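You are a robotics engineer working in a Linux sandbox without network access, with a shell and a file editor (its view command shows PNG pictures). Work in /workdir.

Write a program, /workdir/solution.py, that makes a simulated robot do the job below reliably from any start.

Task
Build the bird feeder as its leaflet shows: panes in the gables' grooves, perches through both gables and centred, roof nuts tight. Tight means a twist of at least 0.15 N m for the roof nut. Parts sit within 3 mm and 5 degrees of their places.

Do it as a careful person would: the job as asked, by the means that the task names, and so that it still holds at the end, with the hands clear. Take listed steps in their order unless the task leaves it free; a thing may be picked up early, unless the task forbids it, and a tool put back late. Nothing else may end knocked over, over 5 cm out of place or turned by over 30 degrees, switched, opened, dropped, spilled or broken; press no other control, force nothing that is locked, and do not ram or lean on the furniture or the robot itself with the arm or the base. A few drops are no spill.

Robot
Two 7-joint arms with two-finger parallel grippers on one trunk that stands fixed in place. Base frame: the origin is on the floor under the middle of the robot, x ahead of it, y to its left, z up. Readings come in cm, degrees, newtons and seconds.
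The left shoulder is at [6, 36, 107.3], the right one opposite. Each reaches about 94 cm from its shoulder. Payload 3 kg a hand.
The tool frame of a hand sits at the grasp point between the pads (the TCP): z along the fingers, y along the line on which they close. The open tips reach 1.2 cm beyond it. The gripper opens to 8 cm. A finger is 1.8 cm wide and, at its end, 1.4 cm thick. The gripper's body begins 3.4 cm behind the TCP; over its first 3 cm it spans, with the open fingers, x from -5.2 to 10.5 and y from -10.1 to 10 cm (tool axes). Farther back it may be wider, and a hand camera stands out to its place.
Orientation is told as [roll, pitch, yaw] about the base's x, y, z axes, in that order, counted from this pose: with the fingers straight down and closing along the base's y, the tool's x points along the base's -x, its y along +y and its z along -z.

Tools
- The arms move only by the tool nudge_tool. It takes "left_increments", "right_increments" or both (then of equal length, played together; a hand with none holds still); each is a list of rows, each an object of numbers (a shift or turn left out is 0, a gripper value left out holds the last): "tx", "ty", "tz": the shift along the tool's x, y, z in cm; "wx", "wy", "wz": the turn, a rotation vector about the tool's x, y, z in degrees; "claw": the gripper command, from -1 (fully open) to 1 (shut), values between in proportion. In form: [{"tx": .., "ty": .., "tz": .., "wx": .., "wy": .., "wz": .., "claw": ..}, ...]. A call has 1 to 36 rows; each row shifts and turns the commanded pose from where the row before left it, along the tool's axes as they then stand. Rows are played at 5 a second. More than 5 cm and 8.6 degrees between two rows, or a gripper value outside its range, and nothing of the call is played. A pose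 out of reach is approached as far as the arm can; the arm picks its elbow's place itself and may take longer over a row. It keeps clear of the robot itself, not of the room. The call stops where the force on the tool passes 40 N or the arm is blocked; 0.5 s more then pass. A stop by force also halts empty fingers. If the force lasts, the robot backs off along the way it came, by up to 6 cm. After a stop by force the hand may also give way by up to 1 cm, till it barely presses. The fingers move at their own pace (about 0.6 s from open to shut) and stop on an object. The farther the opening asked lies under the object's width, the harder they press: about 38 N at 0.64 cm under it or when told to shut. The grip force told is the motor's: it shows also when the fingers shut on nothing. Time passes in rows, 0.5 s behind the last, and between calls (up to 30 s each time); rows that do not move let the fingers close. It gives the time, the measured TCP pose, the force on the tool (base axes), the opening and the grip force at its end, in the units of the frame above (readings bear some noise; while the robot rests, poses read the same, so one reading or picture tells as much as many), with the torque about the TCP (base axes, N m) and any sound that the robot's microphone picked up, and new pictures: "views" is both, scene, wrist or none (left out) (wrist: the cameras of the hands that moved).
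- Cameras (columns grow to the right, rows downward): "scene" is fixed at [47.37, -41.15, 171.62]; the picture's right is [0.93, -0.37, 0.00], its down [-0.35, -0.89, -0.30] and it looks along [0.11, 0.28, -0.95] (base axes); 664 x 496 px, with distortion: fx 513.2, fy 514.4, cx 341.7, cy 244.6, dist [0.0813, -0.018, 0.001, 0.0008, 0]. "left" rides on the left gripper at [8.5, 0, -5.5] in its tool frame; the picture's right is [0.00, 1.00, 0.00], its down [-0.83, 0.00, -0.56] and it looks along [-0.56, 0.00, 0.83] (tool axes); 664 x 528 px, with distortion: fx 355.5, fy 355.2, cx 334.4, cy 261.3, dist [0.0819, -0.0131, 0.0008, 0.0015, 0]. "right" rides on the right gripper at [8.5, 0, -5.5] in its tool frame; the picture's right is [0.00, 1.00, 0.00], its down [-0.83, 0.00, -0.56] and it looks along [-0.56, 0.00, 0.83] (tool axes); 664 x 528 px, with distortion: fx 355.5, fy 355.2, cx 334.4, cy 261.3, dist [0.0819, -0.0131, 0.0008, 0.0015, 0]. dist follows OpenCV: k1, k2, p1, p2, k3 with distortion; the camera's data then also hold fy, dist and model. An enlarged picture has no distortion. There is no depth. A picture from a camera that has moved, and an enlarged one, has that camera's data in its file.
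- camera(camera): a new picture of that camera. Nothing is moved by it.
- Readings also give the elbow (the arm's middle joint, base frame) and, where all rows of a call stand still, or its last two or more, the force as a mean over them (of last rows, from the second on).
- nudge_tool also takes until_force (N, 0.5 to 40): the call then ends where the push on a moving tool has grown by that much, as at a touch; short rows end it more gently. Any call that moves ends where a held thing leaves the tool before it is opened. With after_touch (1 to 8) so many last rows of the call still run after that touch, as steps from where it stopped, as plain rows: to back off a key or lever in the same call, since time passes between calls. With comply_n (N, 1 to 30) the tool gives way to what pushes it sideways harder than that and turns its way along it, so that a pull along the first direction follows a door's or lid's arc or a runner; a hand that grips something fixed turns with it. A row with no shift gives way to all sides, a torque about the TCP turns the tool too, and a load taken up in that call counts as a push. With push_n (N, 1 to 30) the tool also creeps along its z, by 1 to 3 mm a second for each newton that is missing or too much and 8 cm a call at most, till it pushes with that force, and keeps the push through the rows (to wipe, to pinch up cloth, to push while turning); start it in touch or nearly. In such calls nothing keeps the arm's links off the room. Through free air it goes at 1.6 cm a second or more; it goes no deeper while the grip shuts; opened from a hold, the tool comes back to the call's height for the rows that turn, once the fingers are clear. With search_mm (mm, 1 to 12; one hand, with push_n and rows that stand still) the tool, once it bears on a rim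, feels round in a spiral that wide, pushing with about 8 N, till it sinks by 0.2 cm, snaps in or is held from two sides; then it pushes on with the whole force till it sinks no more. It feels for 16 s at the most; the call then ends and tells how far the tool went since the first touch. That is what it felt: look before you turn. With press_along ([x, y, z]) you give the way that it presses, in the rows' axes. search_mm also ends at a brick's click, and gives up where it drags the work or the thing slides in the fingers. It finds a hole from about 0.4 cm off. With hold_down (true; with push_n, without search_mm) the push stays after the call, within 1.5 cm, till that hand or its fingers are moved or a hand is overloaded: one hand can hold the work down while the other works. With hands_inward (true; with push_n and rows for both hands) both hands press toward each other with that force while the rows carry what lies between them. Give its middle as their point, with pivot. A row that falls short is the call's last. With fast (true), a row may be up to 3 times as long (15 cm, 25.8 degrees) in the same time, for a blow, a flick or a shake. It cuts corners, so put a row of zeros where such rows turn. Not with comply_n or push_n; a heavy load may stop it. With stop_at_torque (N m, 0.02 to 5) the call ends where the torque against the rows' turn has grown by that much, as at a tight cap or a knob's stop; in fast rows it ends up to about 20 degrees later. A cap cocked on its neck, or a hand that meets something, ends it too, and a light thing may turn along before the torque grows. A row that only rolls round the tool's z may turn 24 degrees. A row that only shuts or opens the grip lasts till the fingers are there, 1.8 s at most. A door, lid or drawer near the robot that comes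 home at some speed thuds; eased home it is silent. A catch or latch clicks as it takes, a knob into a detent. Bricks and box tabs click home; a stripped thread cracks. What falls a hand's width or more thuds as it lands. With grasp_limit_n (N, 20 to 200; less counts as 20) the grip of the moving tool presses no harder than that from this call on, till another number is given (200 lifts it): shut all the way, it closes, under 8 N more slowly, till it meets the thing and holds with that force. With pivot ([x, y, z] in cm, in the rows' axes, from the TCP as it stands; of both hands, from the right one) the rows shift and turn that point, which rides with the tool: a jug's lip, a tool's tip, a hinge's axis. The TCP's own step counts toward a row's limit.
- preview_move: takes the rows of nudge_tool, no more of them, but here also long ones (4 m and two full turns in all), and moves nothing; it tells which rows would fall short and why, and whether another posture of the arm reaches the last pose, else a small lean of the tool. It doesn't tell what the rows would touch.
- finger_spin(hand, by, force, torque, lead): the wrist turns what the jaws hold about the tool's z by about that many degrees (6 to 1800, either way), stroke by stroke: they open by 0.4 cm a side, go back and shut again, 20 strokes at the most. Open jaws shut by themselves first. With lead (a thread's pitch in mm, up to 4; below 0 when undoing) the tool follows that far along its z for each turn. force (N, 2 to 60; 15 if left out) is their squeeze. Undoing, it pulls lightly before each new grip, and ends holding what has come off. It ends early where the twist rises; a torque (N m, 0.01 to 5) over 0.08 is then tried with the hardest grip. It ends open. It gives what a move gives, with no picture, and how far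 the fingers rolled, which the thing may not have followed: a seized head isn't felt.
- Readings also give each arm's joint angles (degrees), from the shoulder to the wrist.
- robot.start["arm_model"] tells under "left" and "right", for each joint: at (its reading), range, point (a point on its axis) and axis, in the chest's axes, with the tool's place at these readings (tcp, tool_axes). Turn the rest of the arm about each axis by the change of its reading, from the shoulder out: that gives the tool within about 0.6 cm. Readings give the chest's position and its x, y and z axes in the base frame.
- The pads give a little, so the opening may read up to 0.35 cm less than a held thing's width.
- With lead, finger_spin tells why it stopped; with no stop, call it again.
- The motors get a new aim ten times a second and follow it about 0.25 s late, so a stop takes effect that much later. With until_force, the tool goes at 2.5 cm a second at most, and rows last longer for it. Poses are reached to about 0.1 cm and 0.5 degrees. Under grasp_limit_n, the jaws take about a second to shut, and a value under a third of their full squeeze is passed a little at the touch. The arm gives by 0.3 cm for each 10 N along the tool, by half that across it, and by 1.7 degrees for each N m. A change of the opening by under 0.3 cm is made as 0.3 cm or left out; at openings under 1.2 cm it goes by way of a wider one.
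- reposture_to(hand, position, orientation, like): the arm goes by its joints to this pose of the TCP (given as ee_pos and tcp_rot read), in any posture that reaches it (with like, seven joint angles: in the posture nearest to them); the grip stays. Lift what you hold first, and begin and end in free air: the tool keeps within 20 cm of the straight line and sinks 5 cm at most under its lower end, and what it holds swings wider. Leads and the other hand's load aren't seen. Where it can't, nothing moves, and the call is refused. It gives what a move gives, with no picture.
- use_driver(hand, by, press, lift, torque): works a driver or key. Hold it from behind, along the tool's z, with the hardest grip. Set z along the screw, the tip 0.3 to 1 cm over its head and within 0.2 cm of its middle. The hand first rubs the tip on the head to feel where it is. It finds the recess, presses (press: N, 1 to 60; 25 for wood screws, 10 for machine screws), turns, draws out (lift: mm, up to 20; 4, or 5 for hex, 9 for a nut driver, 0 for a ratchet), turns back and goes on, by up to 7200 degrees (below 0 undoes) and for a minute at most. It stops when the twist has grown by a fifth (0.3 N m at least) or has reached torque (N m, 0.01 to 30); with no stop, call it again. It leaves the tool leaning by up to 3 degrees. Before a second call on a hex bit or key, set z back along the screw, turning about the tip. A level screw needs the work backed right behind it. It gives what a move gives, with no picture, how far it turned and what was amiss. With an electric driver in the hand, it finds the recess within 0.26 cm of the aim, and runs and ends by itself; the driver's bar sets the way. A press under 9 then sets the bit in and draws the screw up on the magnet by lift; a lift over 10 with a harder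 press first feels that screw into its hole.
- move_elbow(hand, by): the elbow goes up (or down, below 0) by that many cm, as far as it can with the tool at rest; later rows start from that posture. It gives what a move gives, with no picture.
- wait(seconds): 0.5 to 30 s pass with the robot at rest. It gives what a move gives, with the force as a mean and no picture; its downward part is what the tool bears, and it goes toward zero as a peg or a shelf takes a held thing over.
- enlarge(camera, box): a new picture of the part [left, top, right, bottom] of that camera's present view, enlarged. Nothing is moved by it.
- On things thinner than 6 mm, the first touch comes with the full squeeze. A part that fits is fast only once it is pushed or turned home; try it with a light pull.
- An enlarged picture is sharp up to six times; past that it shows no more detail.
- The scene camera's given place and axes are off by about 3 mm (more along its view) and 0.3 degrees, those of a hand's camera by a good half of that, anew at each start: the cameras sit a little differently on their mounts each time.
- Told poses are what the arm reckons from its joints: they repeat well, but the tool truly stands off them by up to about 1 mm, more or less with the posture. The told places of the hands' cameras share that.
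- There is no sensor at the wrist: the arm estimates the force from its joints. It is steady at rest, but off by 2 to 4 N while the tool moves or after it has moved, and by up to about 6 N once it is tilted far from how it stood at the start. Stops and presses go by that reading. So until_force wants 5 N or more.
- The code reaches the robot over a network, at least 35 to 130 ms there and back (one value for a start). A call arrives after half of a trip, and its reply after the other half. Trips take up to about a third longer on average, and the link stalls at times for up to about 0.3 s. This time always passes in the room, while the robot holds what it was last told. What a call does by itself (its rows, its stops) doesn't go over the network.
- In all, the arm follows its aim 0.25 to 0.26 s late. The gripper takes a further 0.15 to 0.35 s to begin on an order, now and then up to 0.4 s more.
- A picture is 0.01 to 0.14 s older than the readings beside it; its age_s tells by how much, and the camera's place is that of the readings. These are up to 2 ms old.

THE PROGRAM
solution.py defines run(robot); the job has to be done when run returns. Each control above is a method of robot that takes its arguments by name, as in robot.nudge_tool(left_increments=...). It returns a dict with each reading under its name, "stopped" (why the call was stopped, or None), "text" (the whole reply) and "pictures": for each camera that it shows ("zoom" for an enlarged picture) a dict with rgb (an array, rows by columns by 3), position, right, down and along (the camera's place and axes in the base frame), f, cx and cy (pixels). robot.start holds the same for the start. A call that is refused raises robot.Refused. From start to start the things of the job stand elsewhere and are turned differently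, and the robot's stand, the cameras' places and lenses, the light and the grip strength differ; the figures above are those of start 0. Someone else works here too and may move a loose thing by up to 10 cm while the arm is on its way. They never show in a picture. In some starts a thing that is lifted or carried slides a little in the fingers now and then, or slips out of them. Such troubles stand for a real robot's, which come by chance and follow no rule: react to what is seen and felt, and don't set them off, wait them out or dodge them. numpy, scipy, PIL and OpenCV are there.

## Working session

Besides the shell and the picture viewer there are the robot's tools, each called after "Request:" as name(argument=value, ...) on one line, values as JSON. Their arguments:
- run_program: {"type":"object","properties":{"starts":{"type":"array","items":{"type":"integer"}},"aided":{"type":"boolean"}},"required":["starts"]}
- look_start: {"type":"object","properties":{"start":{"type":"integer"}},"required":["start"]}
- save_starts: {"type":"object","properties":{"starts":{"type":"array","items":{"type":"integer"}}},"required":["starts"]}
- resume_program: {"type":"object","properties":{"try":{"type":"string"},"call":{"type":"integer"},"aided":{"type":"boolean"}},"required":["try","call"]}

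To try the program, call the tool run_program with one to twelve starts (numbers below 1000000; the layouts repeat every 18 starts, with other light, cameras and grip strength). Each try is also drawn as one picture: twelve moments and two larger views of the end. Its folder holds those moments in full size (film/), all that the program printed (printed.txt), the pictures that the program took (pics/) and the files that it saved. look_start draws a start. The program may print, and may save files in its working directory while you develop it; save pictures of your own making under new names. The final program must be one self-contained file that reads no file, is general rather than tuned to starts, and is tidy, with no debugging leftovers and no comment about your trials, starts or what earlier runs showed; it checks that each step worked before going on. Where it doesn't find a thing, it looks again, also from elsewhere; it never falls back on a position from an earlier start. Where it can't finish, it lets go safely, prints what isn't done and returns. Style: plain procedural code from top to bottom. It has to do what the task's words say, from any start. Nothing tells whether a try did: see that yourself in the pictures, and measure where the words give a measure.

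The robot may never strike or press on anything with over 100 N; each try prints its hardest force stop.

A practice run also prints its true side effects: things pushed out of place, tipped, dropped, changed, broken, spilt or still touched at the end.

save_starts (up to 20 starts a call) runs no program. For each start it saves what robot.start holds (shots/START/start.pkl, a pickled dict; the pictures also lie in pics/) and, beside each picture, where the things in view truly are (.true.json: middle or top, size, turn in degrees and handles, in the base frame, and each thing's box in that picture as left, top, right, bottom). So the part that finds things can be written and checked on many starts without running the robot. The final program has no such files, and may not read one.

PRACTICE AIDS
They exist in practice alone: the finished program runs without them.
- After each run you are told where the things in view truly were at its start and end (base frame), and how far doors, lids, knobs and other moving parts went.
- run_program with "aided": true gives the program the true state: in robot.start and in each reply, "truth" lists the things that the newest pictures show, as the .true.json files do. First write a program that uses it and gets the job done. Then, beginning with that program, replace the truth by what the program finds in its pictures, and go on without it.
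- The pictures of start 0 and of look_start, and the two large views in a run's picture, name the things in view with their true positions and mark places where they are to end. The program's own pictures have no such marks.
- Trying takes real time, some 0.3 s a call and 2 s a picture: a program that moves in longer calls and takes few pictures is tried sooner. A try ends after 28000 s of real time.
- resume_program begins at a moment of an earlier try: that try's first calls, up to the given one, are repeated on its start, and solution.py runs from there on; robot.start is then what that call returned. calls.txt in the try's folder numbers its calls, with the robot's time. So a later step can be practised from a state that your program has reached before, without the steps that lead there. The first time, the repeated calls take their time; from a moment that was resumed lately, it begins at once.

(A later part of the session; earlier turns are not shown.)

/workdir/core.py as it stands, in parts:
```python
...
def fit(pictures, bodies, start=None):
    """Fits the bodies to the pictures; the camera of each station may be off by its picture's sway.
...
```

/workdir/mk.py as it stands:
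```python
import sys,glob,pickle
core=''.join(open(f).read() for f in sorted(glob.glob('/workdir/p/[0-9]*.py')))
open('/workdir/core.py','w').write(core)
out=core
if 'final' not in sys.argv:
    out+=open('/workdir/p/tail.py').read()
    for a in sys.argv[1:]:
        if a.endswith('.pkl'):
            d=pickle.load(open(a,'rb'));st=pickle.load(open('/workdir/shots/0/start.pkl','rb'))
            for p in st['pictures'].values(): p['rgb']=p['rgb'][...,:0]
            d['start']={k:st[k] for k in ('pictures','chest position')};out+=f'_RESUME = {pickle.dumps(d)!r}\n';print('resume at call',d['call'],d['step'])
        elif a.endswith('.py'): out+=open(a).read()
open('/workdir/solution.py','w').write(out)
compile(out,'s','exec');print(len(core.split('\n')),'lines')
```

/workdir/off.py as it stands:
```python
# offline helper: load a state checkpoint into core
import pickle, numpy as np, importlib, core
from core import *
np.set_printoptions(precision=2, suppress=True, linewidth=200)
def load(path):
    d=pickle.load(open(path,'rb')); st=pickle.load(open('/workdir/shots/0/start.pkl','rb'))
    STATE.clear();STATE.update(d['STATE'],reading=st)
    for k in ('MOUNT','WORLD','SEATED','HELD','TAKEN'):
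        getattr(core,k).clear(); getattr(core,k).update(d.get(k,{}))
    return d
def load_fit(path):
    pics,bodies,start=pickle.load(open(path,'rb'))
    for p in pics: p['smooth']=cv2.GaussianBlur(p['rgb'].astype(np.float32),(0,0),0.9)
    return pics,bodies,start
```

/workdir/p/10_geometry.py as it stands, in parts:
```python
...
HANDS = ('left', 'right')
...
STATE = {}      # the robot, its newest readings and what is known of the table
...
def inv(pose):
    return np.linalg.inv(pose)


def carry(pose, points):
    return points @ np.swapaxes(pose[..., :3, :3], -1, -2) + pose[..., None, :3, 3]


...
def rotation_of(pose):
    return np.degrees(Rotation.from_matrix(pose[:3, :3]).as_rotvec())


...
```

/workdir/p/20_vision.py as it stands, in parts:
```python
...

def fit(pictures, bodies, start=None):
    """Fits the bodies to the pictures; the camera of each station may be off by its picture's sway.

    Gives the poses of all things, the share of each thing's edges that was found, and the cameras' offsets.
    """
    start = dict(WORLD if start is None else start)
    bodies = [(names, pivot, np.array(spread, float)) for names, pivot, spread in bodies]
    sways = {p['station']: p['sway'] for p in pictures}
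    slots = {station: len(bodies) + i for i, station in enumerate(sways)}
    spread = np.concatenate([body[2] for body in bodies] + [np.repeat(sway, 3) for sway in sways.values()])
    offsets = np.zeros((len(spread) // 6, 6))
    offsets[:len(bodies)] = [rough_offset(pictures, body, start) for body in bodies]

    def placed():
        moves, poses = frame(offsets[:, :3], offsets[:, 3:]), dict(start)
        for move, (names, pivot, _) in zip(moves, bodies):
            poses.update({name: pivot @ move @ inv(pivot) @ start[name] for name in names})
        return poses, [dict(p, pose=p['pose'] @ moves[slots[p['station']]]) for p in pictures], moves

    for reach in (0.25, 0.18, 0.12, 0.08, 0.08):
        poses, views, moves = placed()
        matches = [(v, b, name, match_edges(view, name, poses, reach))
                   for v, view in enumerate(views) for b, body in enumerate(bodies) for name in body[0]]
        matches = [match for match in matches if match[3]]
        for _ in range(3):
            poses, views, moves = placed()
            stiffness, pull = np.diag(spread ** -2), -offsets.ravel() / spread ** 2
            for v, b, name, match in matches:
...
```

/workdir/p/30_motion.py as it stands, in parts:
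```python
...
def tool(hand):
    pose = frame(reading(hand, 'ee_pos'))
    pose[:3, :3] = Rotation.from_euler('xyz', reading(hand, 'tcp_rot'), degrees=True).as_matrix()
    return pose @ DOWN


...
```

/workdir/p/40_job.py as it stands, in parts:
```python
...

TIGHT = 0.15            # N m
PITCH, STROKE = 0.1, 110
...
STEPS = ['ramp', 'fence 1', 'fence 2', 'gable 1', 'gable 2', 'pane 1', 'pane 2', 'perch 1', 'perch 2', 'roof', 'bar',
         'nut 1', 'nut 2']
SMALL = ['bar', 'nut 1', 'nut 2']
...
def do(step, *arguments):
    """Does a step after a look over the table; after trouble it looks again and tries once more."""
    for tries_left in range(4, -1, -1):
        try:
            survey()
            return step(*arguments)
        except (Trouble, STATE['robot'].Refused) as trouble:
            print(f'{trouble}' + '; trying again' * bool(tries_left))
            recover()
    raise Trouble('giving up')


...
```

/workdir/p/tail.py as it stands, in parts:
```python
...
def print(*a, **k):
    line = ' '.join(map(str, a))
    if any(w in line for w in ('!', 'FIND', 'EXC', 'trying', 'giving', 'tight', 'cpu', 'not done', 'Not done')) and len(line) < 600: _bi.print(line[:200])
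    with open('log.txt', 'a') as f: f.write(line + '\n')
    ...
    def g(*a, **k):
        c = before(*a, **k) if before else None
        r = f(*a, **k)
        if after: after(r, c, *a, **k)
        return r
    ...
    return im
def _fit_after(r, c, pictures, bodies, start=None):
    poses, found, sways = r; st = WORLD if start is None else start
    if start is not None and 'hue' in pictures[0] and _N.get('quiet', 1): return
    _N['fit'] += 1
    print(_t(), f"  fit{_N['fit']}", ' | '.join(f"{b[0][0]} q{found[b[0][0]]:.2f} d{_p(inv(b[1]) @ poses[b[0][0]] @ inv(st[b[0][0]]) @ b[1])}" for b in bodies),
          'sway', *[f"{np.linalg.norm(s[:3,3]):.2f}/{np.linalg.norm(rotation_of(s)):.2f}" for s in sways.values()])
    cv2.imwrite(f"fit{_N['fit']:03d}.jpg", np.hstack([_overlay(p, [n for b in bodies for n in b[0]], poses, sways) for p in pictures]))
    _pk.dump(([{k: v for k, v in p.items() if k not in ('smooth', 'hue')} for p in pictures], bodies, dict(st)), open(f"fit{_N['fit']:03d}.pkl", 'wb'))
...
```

```bash
cd /workdir && python - <<'EOF'
s=open('p/40_job.py').read()
s=s.replace("for tries_left in range(4, -1, -1):","for tries_left in range(TRIES - 1, -1, -1):")
s=s.replace("TIGHT = 0.15 ","TRIES = 5\nTIGHT = 0.15 ")
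open('p/40_job.py','w').write(s)
open('xs.py','w').write('''
_survey = survey
def survey():
    try: _survey()
    except Trouble as e:
        print('!', e)
        for n in str(e).split(': ')[1].split(', '):
            if n not in STEPS: raise
            _GONE.append(n)
_GONE = []
_groups = groups
def groups(): return [g for g in _groups() if next(iter(g)) not in _GONE]
_install = install
def install(n):
    if any(k in _GONE for k in SMALL): SMALL[:] = [k for k in SMALL if k not in _GONE]
    if n in _GONE or (n[:4] in ('pane', 'perc', 'roof', 'bar', 'nut ') and any(g[:4] in ('gabl', 'roof') for g in _GONE)) or (n[:3] == 'nut' and 'bar' in _GONE): return
    _install(n)
TRIES = 3
''')
EOF
python mk.py xs.py
```

```text
1297 lines
```

Request:
run_program(starts=[38,39,41,42])

```text
start 38: the program ran to its end; ended at 1084 s after 415 calls; force stops 0; side effects: none; picture: runs/021_start38/film.png
truly, at the start (base frame, cm): feeder floor middle [73.6, -9.1, 82.3], turned -98.0 degrees; gable middle [74.3, 10.6, 80.6], turned -14.0 degrees; seed fence middle [56.1, 15.1, 76.2], turned -104.0 degrees; window pane middle [64.6, 13.0, 78.1], turned -104.0 degrees; perch middle [52.8, -33.7, 75.6], turned -78.0 degrees; gable middle [80.1, 9.1, 80.6], turned -14.0 degrees; seed fence middle [60.2, 14.1, 76.2], turned -104.0 degrees; window pane middle [69.0, 11.9, 78.1], turned -104.0 degrees; perch middle [56.9, -32.8, 75.6], turned -78.0 degrees; seed ramp middle [63.4, -29.8, 75.0], turned 94.0 degrees; roof middle [76.2, -35.4, 76.6], turned -86.0 degrees; hanger bar middle [56.4, -14.4, 76.0], turned -20.0 degrees; roof nut middle [58.2, -4.0, 74.9], turned 22.0 degrees; roof nut middle [50.5, -3.4, 74.9], turned 54.0 degrees; dowel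 rest middle [54.8, -33.2, 74.8], turned -78.0 degrees; board rack middle [68.1, 12.1, 75.5], turned -104.0 degrees
truly, at the end (base frame, cm): feeder floor middle [58.1, -11.8, 82.3], turned -1.0 degrees; gable middle [51.3, -11.7, 80.8], turned 179.0 degrees; seed fence middle [58.2, -7.2, 76.4], turned 179.0 degrees; window pane middle [58.2, -9.2, 81.9], turned 179.0 degrees; perch middle [58.2, -5.4, 77.7], turned 179.0 degrees; gable middle [65.0, -11.9, 80.8], turned -1.0 degrees; seed fence middle [58.1, -16.4, 76.4], turned 179.0 degrees; window pane middle [58.1, -14.4, 81.9], turned 179.0 degrees; perch middle [58.0, -18.2, 77.7], turned 179.0 degrees; roof middle [58.1, -11.8, 86.2], turned 179.0 degrees; hanger bar middle [65.1, -44.1, 76.0], turned -91.0 degrees; roof nut middle [62.0, -26.0, 74.9], turned -56.0 degrees; roof nut middle [58.1, 3.0, 74.9], turned -29.0 degrees; dowel rest middle [54.8, -33.2, 74.8], turned -78.0 degrees; board rack middle [68.0, 12.1, 75.5], turned -104.0 degrees; apricot jam jar middle [58.5, -53.0, 77.3], turned -86.0 degrees
[750s c291]   ! None [' arm can: row 6 (row 6: the arm would meet the other arm; short by 0.6 cm and 0.0 degrees)'] ([44.61, -5.59, 92.34], 7.96, '-')
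the right hand did not get to its goal; trying again
[844s c325]   ! None ['36 (row 36: joint 2, 7 at its end (1 is at the shoulder); short by 0.6 cm and 1.0 degrees)'] ([44.18, -18.26, 77.84], 0.82, 'perch 2')
[876s c337]   ! None ['w 4 (row 4: joint 2, 7 at its end (1 is at the shoulder); short by 0.5 cm and 1.0 degrees)'] ([46.05, -18.08, 77.84], 0.82, 'perch 2')
[905s c347]   ! None ['w 4 (row 4: joint 2, 7 at its end (1 is at the shoulder); short by 0.6 cm and 1.0 degrees)'] ([46.05, -18.03, 77.83], 0.82, 'perch 2')
[1008s c388]   ! None [' arm can: row 5 (row 5: the arm would meet the other arm; short by 2.9 cm and 6.0 degrees)'] ([51.56, 8.35, 112.44], 8.0, '-')
the left hand did not get to its goal; trying again
[1023s c393] FIND bar [ 65.08 -44.18] -> (array([ 86.4 , -14.33]), -90)
solution.py:521: RuntimeWarning: Mean of empty slice.
  middle = pose[:3, 3] if kind_of(name) == 'perch' else cloud.mean(axis=0)
  ret = um.true_divide(
EXC ['run:1375', 'run:1296', 'assemble:1286', 'do:1271', 'survey:1390', 'survey:877', 'find:859', 'likely_poses:524', 'ptp:3044', '_ptp:236'] ValueError('zero-size array to reduction operation maximum
cpu 136 end [1083s c415]

start 39: the program ran to its end; ended at 821 s after 332 calls; force stops 0; side effects: none; picture: runs/021_start39/film.png
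truly, at the start (base frame, cm): feeder floor middle [69.8, -17.2, 82.3], turned -102.0 degrees; gable middle [71.5, 5.9, 80.6], turned 7.0 degrees; seed fence middle [53.0, 3.5, 76.2], turned -83.0 degrees; window pane middle [61.6, 4.6, 78.1], turned -83.0 degrees; perch middle [53.1, -37.1, 75.6], turned -97.0 degrees; gable middle [77.5, 6.6, 80.6], turned 7.0 degrees; seed fence middle [57.1, 4.0, 76.2], turned -83.0 degrees; window pane middle [66.2, 5.2, 78.1], turned -83.0 degrees; perch middle [57.3, -37.6, 75.6], turned -97.0 degrees; seed ramp middle [63.1, -35.4, 75.0], turned -85.0 degrees; roof middle [75.7, -39.5, 76.6], turned -94.0 degrees; hanger bar middle [55.4, -18.5, 76.0], turned -149.0 degrees; roof nut middle [82.1, -15.8, 74.9], turned 50.0 degrees; roof nut middle [57.1, -10.0, 74.9], turned -70.0 degrees; board rack middle [65.2, 5.1, 75.5], turned -83.0 degrees; dowel rest middle [55.2, -37.3, 74.8], turned -97.0 degrees
truly, at the end (base frame, cm): feeder floor middle [58.0, -14.0, 82.3], turned 0.0 degrees; gable middle [64.8, -14.0, 80.8], turned 0.0 degrees; seed fence middle [58.0, -9.4, 76.4], turned 1.0 degrees; window pane middle [58.0, -11.4, 81.9], turned 0.0 degrees; perch middle [53.1, -37.1, 75.6], turned -97.0 degrees; gable middle [51.2, -14.0, 80.8], turned 180.0 degrees; seed fence middle [58.0, -18.6, 76.4], turned 0.0 degrees; window pane middle [58.0, -16.6, 81.9], turned 0.0 degrees; perch middle [57.9, -7.6, 77.7], turned 0.0 degrees; seed ramp middle [58.0, -13.9, 77.0], turned -180.0 degrees; roof middle [75.7, -39.5, 76.6], turned -94.0 degrees; roof nut middle [63.9, -28.0, 74.9], turned 78.0 degrees; roof nut middle [80.1, -21.9, 74.9], turned -30.0 degrees; board rack middle [65.2, 5.1, 75.5], turned -83.0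 degrees; dowel rest middle [55.2, -37.3, 74.8], turned -97.0 degrees
[5s c4] FIND bar None -> None
the bar slipped out of the hand; trying again
[247s c97]   ! stopped in row 4 (right hand): the held thing left the tool; t  ([63.23, -36.91, 85.73], 0.0, 'ramp')
the right hand was stopped on its way; trying again
[679s c272]   ! stopped in row 9 (left hand): the held thing left the tool; th  ([66.03, 5.07, 98.4], 0.0, 'pane 2')
the left hand was stopped on its way; trying again
[820s c331]   ! None [' arm can: row 6 (row 6: the arm would meet the other arm; short by 0.6 cm and 0.0 degrees)'] ([44.3, -7.52, 92.29], 8.01, '-')
the right hand did not get to its goal; trying again
[821s c332]   ! None [' arm can: row 2 (row 2: the arm would meet the other arm; short by 0.5 cm and 1.0 degrees)'] ([44.36, -7.86, 92.38], 8.01, '-')
! the right hand did not get to its goal
EXC ['run:1375', 'run:1296', 'assemble:1286', 'do:1271', 'survey:1393'] IndexError('list index out of range')
cpu 110 end [821s c332]

start 41: the program ran to its end; ended at 1546 s after 762 calls; force stops 0; side effects: none; picture: runs/021_start41/film.png
truly, at the start (base frame, cm): feeder floor middle [66.8, -11.3, 82.3], turned 61.0 degrees; gable middle [75.7, 10.5, 80.6], turned -5.0 degrees; seed fence middle [57.0, 12.2, 76.2], turned -95.0 degrees; window pane middle [65.7, 11.4, 78.1], turned -95.0 degrees; perch middle [53.8, -33.0, 75.6], turned -90.0 degrees; gable middle [81.6, 9.9, 80.6], turned -5.0 degrees; seed fence middle [61.2, 11.8, 76.2], turned -95.0 degrees; window pane middle [70.3, 10.9, 78.1], turned -95.0 degrees; perch middle [58.0, -33.0, 75.6], turned -90.0 degrees; seed ramp middle [62.6, -36.1, 75.0], turned -91.0 degrees; roof middle [75.4, -34.7,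 76.6], turned -86.0 degrees; hanger bar middle [51.1, -13.7, 76.0], turned -85.0 degrees; roof nut middle [49.5, -29.1, 74.9], turned -10.0 degrees; roof nut middle [80.2, -12.0, 74.9], turned -81.0 degrees; board rack middle [69.3, 11.0, 75.5], turned -95.0 degrees; dowel rest middle [55.9, -33.0, 74.8], turned -90.0 degrees
truly, at the end (base frame, cm): feeder floor middle [63.1, -8.8, 82.3], turned 167.0 degrees; gable middle [69.7, -10.2, 80.8], turned -13.0 degrees; seed fence middle [62.1, -13.3, 76.4], turned -12.0 degrees; window pane middle [63.6, -6.2, 81.9], turned -12.0 degrees; perch middle [64.7, -2.6, 77.7], turned 167.0 degrees; gable middle [56.4, -7.3, 80.8], turned 167.0 degrees; seed fence middle [64.1, -4.3, 76.4], turned 167.0 degrees; window pane middle [62.5, -11.3, 81.9], turned -12.0 degrees; perch middle [61.8, -15.0, 77.7], turned 168.0 degrees; seed ramp middle [63.1, -8.8, 77.0], turned -13.0 degrees; roof middle [63.1, -8.7, 86.1], turned -12.0 degrees; hanger bar middle [63.1, -8.7, 90.8], turned -12.0 degrees; roof nut middle [67.4, -9.7, 90.5], turned -74.0 degrees; roof nut middle [58.8, -7.8, 90.5], turned -121.0 degrees; apricot jam jar middle [58.5, -53.0, 77.3], turned -86.0 degrees; strawberry jam jar middle [58.5, -61.7, 77.3], turned -96.0 degrees
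[1207s c551]   tight ----------------.-.-.-.-.-.-T-T-T-T- [58.65, -7.82, 91.48]
the nut is not seen in its seat; trying again
the nut is not in the hand; trying again
[1275s c583] FIND nut 2 [ 49.56 -29.08] -> (array([ 52.97, -33.86]), -115)
[1529s c755]   tight ----------------.-.-.-.-.-.-.-T-TST-T- [67.13, -9.56, 91.49]
cpu 145 end [1546s c762]

start 42: the program ran to its end; ended at 191 s after 73 calls; force stops 0; side effects: none; picture: runs/021_start42/film.png
truly, at the start (base frame, cm): feeder floor middle [72.7, -13.3, 82.3], turned -89.0 degrees; gable middle [73.1, 7.1, 80.6], turned -11.0 degrees; seed fence middle [54.7, 10.5, 76.2], turned -101.0 degrees; window pane middle [63.2, 8.9, 78.1], turned -101.0 degrees; perch middle [51.1, -35.7, 75.6], turned -88.0 degrees; gable middle [79.0, 6.0, 80.6], turned -11.0 degrees; seed fence middle [58.8, 9.8, 76.2], turned -101.0 degrees; window pane middle [67.8, 8.1, 78.1], turned -101.0 degrees; perch middle [55.3, -35.6, 75.6], turned -88.0 degrees; seed ramp middle [62.9, -40.4, 75.0], turned -85.0 degrees; roof middle [75.4, -41.7, 76.6], turned -87.0 degrees; hanger bar middle [53.0, -16.7, 76.0], turned -107.0 degrees; roof nut middle [82.7, -14.9, 74.9], turned 91.0 degrees; roof nut middle [71.7, -26.0, 74.9], turned 24.0 degrees; board rack middle [66.8, 8.3, 75.5], turned -101.0 degrees; dowel rest middle [53.2, -35.6, 74.8], turned -88.0 degrees
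truly, at the end (base frame, cm): feeder floor middle [58.1, -14.5, 82.3], turned 0.0 degrees; gable middle [73.1, 7.1, 80.6], turned -11.0 degrees; seed fence middle [54.7, 10.5, 76.2], turned -101.0 degrees; window pane middle [63.2, 8.9, 78.1], turned -101.0 degrees; perch middle [51.1, -35.7, 75.6], turned -88.0 degrees; gable middle [79.0, 6.0, 80.6], turned -11.0 degrees; seed fence middle [58.8, 9.8, 76.2], turned -101.0 degrees; window pane middle [67.8, 8.1, 78.1], turned -101.0 degrees; perch middle [55.3, -35.6, 75.6], turned -88.0 degrees; seed ramp middle [62.9, -40.4, 75.0], turned -85.0 degrees; roof middle [75.4, -41.7, 76.6], turned -87.0 degrees; hanger bar middle [57.9, -2.0, 76.0], turned 180.0 degrees; roof nut middle [82.7, -14.9, 74.9], turned 91.0 degrees; roof nut middle [71.7, -26.0, 74.9], turned 24.0 degrees; board rack middle [66.8, 8.3, 75.5], turned -101.0 degrees; dowel rest middle [53.2, -35.6, 74.8], turned -88.0 degrees
the floor is not where it was put; trying again
the floor is not where it was put; trying again
EXC ['run:1375', 'run:1295', 'do:1276'] Trouble('giving up')
cpu 42 end [191s c73]
```

```bash
cd /workdir; tail -12 runs/021_start42/log.txt | cut -c1-200; echo; grep -B7 -A6 "1008s" runs/021_start38/log.txt | cut -c1-220; echo; grep -B3 -A2 "not seen in its" runs/021_start41/log.txt | cut -c1-220; grep -h "took floor\|site" runs/021_*/log.txt; ls runs/021_start38/*find* runs/021_start39/*find*
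```

```text
[70s c26]   took floor gap 0.59 39.1
[82s c31]   fit4 floor q0.99 d[ 0.07 -0.1  -0.01] [-0.01  0.04  0.17] sway 0.06/0.17
[82s c31]   put [ 58. -14.  74.] [0. 0. 0.]
[116s c45]   fit5 floor q0.40 d[-0.44  0.03  0.01] [-0.13  0.1   0.71] sway 0.13/0.48
the floor is not where it was put; trying again
[155s c59]   fit6 floor q0.39 d[-0.47 -0.04  0.01] [-0.18 -0.16  0.5 ] sway 0.20/0.54
the floor is not where it was put; trying again
[191s c73]   fit7 floor q0.41 d[-0.45  0.06  0.  ] [-0.15  0.16  0.53] sway 0.12/0.40
the floor is not where it was put
EXC ['run:1375', 'run:1295', 'do:1276'] Trouble('giving up')
shares {'rack': [0.9, 0.91, 0.9, 0.87], 'rest': [0.68, 0.69, 0.68, 0.69, 0.69, 0.69], 'floor': [0.96, 0.96, 0.96, 0.84, 0.85, 0.85], 'roof': [0.99, 1.0, 0.86, 0.99, 1.0, 0.99], 'ramp': [0.87, 0.88, 0.
cpu 42 end [191s c73]

[937s c359]   slid: left -0.02 F [-0.4, 0.5, 0.0] off [ 2.58 -0.06  0.05] q7 -209.0 pred -191
[958s c369]   fit40 perch 2 q0.61 d[-0.02  0.09  0.04] [0.12 0.01 0.06] | floor q0.69 d[ 0.01 -0.1   0.01] [-0.12 -0.02  0.06] sway 0.15/0.19 0.21/0.16
[958s c369]   seat perch 2 [-0.  0.  0.] [ 0.  0. -0.]
[958s c369] == roof
[969s c373] take roof right cost 0.0 grip [0.  0.  5.3] lean/yaw [-0. -0. -0.] 94.0 stretch/q7 [ 61.8 -93.4]
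[983s c376]   fit41 roof q1.00 d[0.03 0.01 0.11] [ 0.02  0.   -0.14] sway 0.01/0.01
[996s c383]   took roof gap 1.76 21.0
[1008s c388]   ! None [' arm can: row 5 (row 5: the arm would meet the other arm; short by 2.9 cm and 6.0 degrees)'] ([51.56, 8.35, 112.44], 8.0, '-')
the left hand did not get to its goal; trying again
[1023s c393] FIND bar [ 65.08 -44.18] -> (array([ 86.4 , -14.33]), -90)
[1042s c400]   fit42 roof q0.78 d[0.1  0.03 0.08] [ 0.15 -0.21  0.1 ] | floor q0.76 d[-0.1   0.09  0.03] [ 0.08 -0.01  0.19] sway 0.01/0.03 0.08/0.10 0.13/0.05
[1063s c405]   slid: left -0.03 F [0.9, 0.6, 1.3] off [ 0.05  0.04 -0.03] q7 17.1 pred 25
[1073s c411]   fit43 roof q0.69 d[ 0.01  0.02 -0.01] [-0.11  0.04 -0.17] | floor q0.83 d[ 0.    0.   -0.01] [-0.11  0.04 -0.17] sway 0.09/0.10 0.10/0.05
[1073s c411]   seat roof [ 0.  0. -0.] [ 0. -0.  0.]

[1000s c404]   slid: left -0.24 F [-0.3, -1.5, 1.0] off [-0.    0.01 -0.24] q7 -22.9 pred -27
[1207s c551]   tight ----------------.-.-.-.-.-.-T-T-T-T- [58.65, -7.82, 91.48]
[1214s c556]   fit45 nut 1 q0.25 d[-0.37  0.53  0.04] [-0.06 -0.09 -8.1 ] | floor q0.16 d[-0.66 -0.61  0.05] [ 0.04 -0.1  -8.1 ] sway 0.11/0.09 0.09/0.12
the nut is not seen in its seat; trying again
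[1235s c564]   fit46 nut 1 q0.70 d[-0.    0.04 -0.01] [-0.07  0.03 -0.37] | floor q0.85 d[-0.03 -0.02 -0.01] [-0.07 -0.03 -0.37] sway 0.09/0.07 0.08/0.09
[1235s c564]   seat nut 1 [ 0.  0. -0.] [-0. -0.  0.]
[9s c5] site [ 58. -12.  74.] [0. 0. 0.]
[81s c29]   took floor gap 0.6 21.1
[28s c7] site [ 58. -15.  74.] [0. 0. 0.]
[58s c21] site [ 58. -14.  74.] [0. 0. 0.]
[139s c56]   took floor gap 0.59 28.6
[4s c4] site [63. -8. 74.] [0. 0. 0.]
[40s c12]   took floor gap 0.59 30.8
[8s c5] site [ 58. -14.  74.] [0. 0. 0.]
[70s c26]   took floor gap 0.59 39.1
runs/021_start38/find393_bar.pkl
runs/021_start39/find4_bar.pkl
```

```bash
cd /workdir && python - <<'EOF'
import cv2,numpy as np
im=cv2.imread('runs/021_start42/fit005.jpg');im=np.vstack([im[:,:1328],im[:,1328:]]);cv2.imwrite('pics/v.jpg',cv2.resize(im,None,fx=0.8,fy=0.8,interpolation=cv2.INTER_AREA))
EOF
```

```text
(no output)
```

View /workdir/pics/v.jpg

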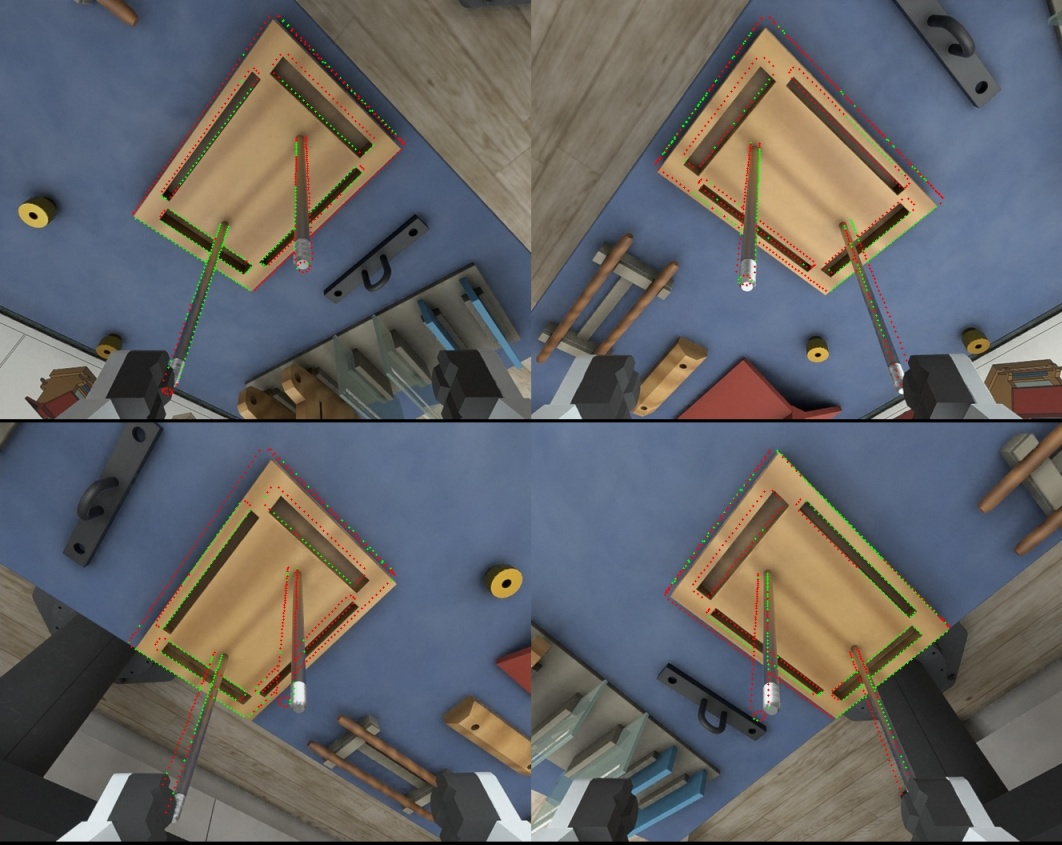

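```bash
cd /workdir && cat > t4.py <<'EOF'
from off import *
import json,glob
for s in (0,1,2,6):
    st=pickle.load(open(f'shots/{s}/start.pkl','rb'));STATE['reading']=st
    for h in HANDS:
        p=st['pictures'][h]; print(s,h,carry(inv(tool(h)),np.array([p['position']]))[0], np.array(p['along'])@tool(h)[:3,:3], p['f'],p['cx'],p['cy'],p['position'])
for r in ('021_start42','021_start41'):
  pics,bodies,start=load_fit(f'runs/{r}/fit005.pkl')
  for p in pics[:4]: print(r,p['position'],p['pose'][:3,3],p['f'],p['cx'],p['cy'],p['age_s'] if 'age_s' in p else None)
pics,bodies,start=load_fit('runs/021_start42/fit005.pkl')
for p in pics:
    poses,found,sw=fit([dict(p,sway=(0.01,0.01))],[(['floor'],start['floor'],(0.5,0.5,0.3,0.5,0.5,2))],start)
    print(found,poses['floor'][:3,3],rotation_of(poses['floor']))
EOF
python t4.py
```

```text
0 left [ 8.58 -0.01 -5.46] [-0.56 -0.    0.83] 355.5 334.4 261.3 [ 60.33  11.63 109.38]
0 right [ 8.62 -0.05 -5.45] [-0.56 -0.    0.83] 355.5 334.4 261.3 [ 33.45 -31.29 112.4 ]
1 left [ 8.44  0.03 -5.48] [-0.56 -0.    0.83] 355.5 334.4 261.3 [ 44.27  14.2  109.97]
1 right [ 8.43  0.07 -5.48] [-0.56  0.    0.83] 355.5 334.4 261.3 [ 37.77 -31.25 112.21]
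2 left [ 8.57 -0.04 -5.45] [-0.56  0.    0.83] 355.5 334.4 261.3 [ 43.15  16.9  112.46]
2 right [ 8.58 -0.06 -5.48] [-0.56 -0.    0.83] 355.5 334.4 261.3 [ 47.71 -21.87 113.63]
6 left [ 8.53  0.09 -5.47] [-0.56 -0.    0.83] 355.5 334.4 261.3 [ 41.1   16.97 107.62]
6 right [ 8.57  0.13 -5.44] [-0.56 -0.    0.83] 355.5 334.4 261.3 [ 43.01 -37.6  114.51]
021_start42 [ 48.44 -18.96 100.04] [ 48.54 -18.97 100.11] 449.1 370.8 314.1 0.038
021_start42 [49.12 -8.28 99.89] [49.24 -8.28 99.96] 457.6 292.1 317.5 0.046
021_start42 [68.22 -9.48 99.92] [68.32 -9.48 99.97] 445.2 370.4 315.9 0.053
021_start42 [ 67.42 -20.18  99.96] [ 67.53 -20.19 100.01] 458.7 289.6 318.3 0.027
021_start41 [ 62.8  -26.18  87.86] [ 62.73 -26.08  87.9 ] 660.7 338.5 257.9 0.042
{'floor': np.float64(0.9203980099502488)} [ 58.22 -14.02  73.56] [ 0.1  -0.07  0.06]
{'floor': np.float64(0.968944099378882)} [ 58.44 -14.69  73.56] [-0.19 -0.03  0.05]
{'floor': np.float64(0.9373970345963756)} [ 57.75 -14.87  73.61] [0.06 0.3  0.07]
{'floor': np.float64(0.9418238993710691)} [ 57.56 -14.22  73.6 ] [0.29 0.21 0.07]
```

```bash
cd /workdir && python - <<'EOF'
s=open('p/20_vision.py').read()
s=s.replace("def fit(pictures, bodies, start=None):","def fit(pictures, bodies, start=None, reaches=(0.25, 0.18, 0.12, 0.08, 0.08)):")
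s=s.replace("for reach in (0.25, 0.18, 0.12, 0.08, 0.08):","for reach in reaches:")
s=s.replace("[np.repeat(sway, 3) for sway in sways.values()]","[np.repeat(sway, 3) * (1, 1, 2, 1, 1, 1) for sway in sways.values()]")
open('p/20_vision.py','w').write(s)
s=open('p/tail.py').read()
s=s.replace("def _fit_after(r, c, pictures, bodies, start=None):","def _fit_after(r, c, pictures, bodies, start=None, reaches=None):")
open('p/tail.py','w').write(s)
EOF
python mk.py; cat > t4.py <<'EOF'
from off import *
import glob
for f in sorted(glob.glob('runs/02[01]_start*/fit*.pkl')):
    pics,bodies,start=load_fit(f)
    if len(pics)!=4 or (f.endswith(('6.pkl','7.pkl')) and '42' in f): continue
    out=[]
    for k in (0.99,1,1.01):
        poses,found,sw=fit([dict(p,f=p['f']*k) for p in pics],bodies,start,(0.7,0.5,0.35,0.25,0.18,0.12,0.08,0.08))
        out.append(round(float(found['floor']),2))
        if k==1: M=list(sw.values())[0];fl=poses['floor']
    told=carry(inv(pics[0]['pose']),np.array([pics[0]['position']]))[0]
    print(f[5:],out,'mount',M[:3,3],rotation_of(M),'told',told,'floor',fl[:3,3])
EOF
python t4.py
```

```text
1297 lines
020_start37/fit005.pkl [0.95, 0.94, 0.94] mount [-0.04  0.04 -0.01] [-0.07  0.06  0.19] told [ 0.03 -0.08  0.02] floor [ 57.98 -13.86  74.  ]
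020_start37/fit006.pkl [0.94, 0.95, 0.94] mount [-0.11 -0.02  0.24] [ 0.03  0.18 -0.18] told [-0.11 -0.04 -0.  ] floor [ 58.05 -13.82  74.01]
021_start38/fit005.pkl [0.93, 0.93, 0.92] mount [-0.06 -0.09 -0.06] [-0.14 -0.09 -0.03] told [-0.07 -0.04  0.05] floor [ 58.14 -12.04  74.  ]
021_start38/fit006.pkl [0.94, 0.95, 0.93] mount [ 0.02 -0.1  -0.11] [0.02 0.04 0.09] told [0.06 0.03 0.04] floor [ 58.12 -12.07  74.  ]
021_start39/fit008.pkl [0.96, 0.96, 0.95] mount [0.07 0.16 0.27] [0.04 0.02 0.06] told [ 0.09 -0.    0.05] floor [ 57.87 -13.96  74.  ]
021_start39/fit009.pkl [0.93, 0.93, 0.92] mount [0.09 0.09 0.08] [ 0.01 -0.04  0.05] told [-0.01 -0.11 -0.03] floor [ 58.02 -13.91  74.01]
021_start41/fit003.pkl [0.93, 0.93, 0.92] mount [0.09 0.11 0.  ] [-0.11  0.07  0.33] told [-0.07 -0.08  0.03] floor [63.06 -8.01 73.99]
021_start41/fit004.pkl [0.94, 0.95, 0.94] mount [ 0.03  0.02 -0.06] [-0.08 -0.03  0.14] told [0.04 0.09 0.08] floor [63.01 -7.96 74.  ]
021_start42/fit005.pkl [0.94, 0.93, 0.83] mount [-0.22 -0.07 -0.55] [0.18 0.09 0.02] told [ 0.07 -0.09  0.02] floor [ 57.99 -14.45  73.97]
```

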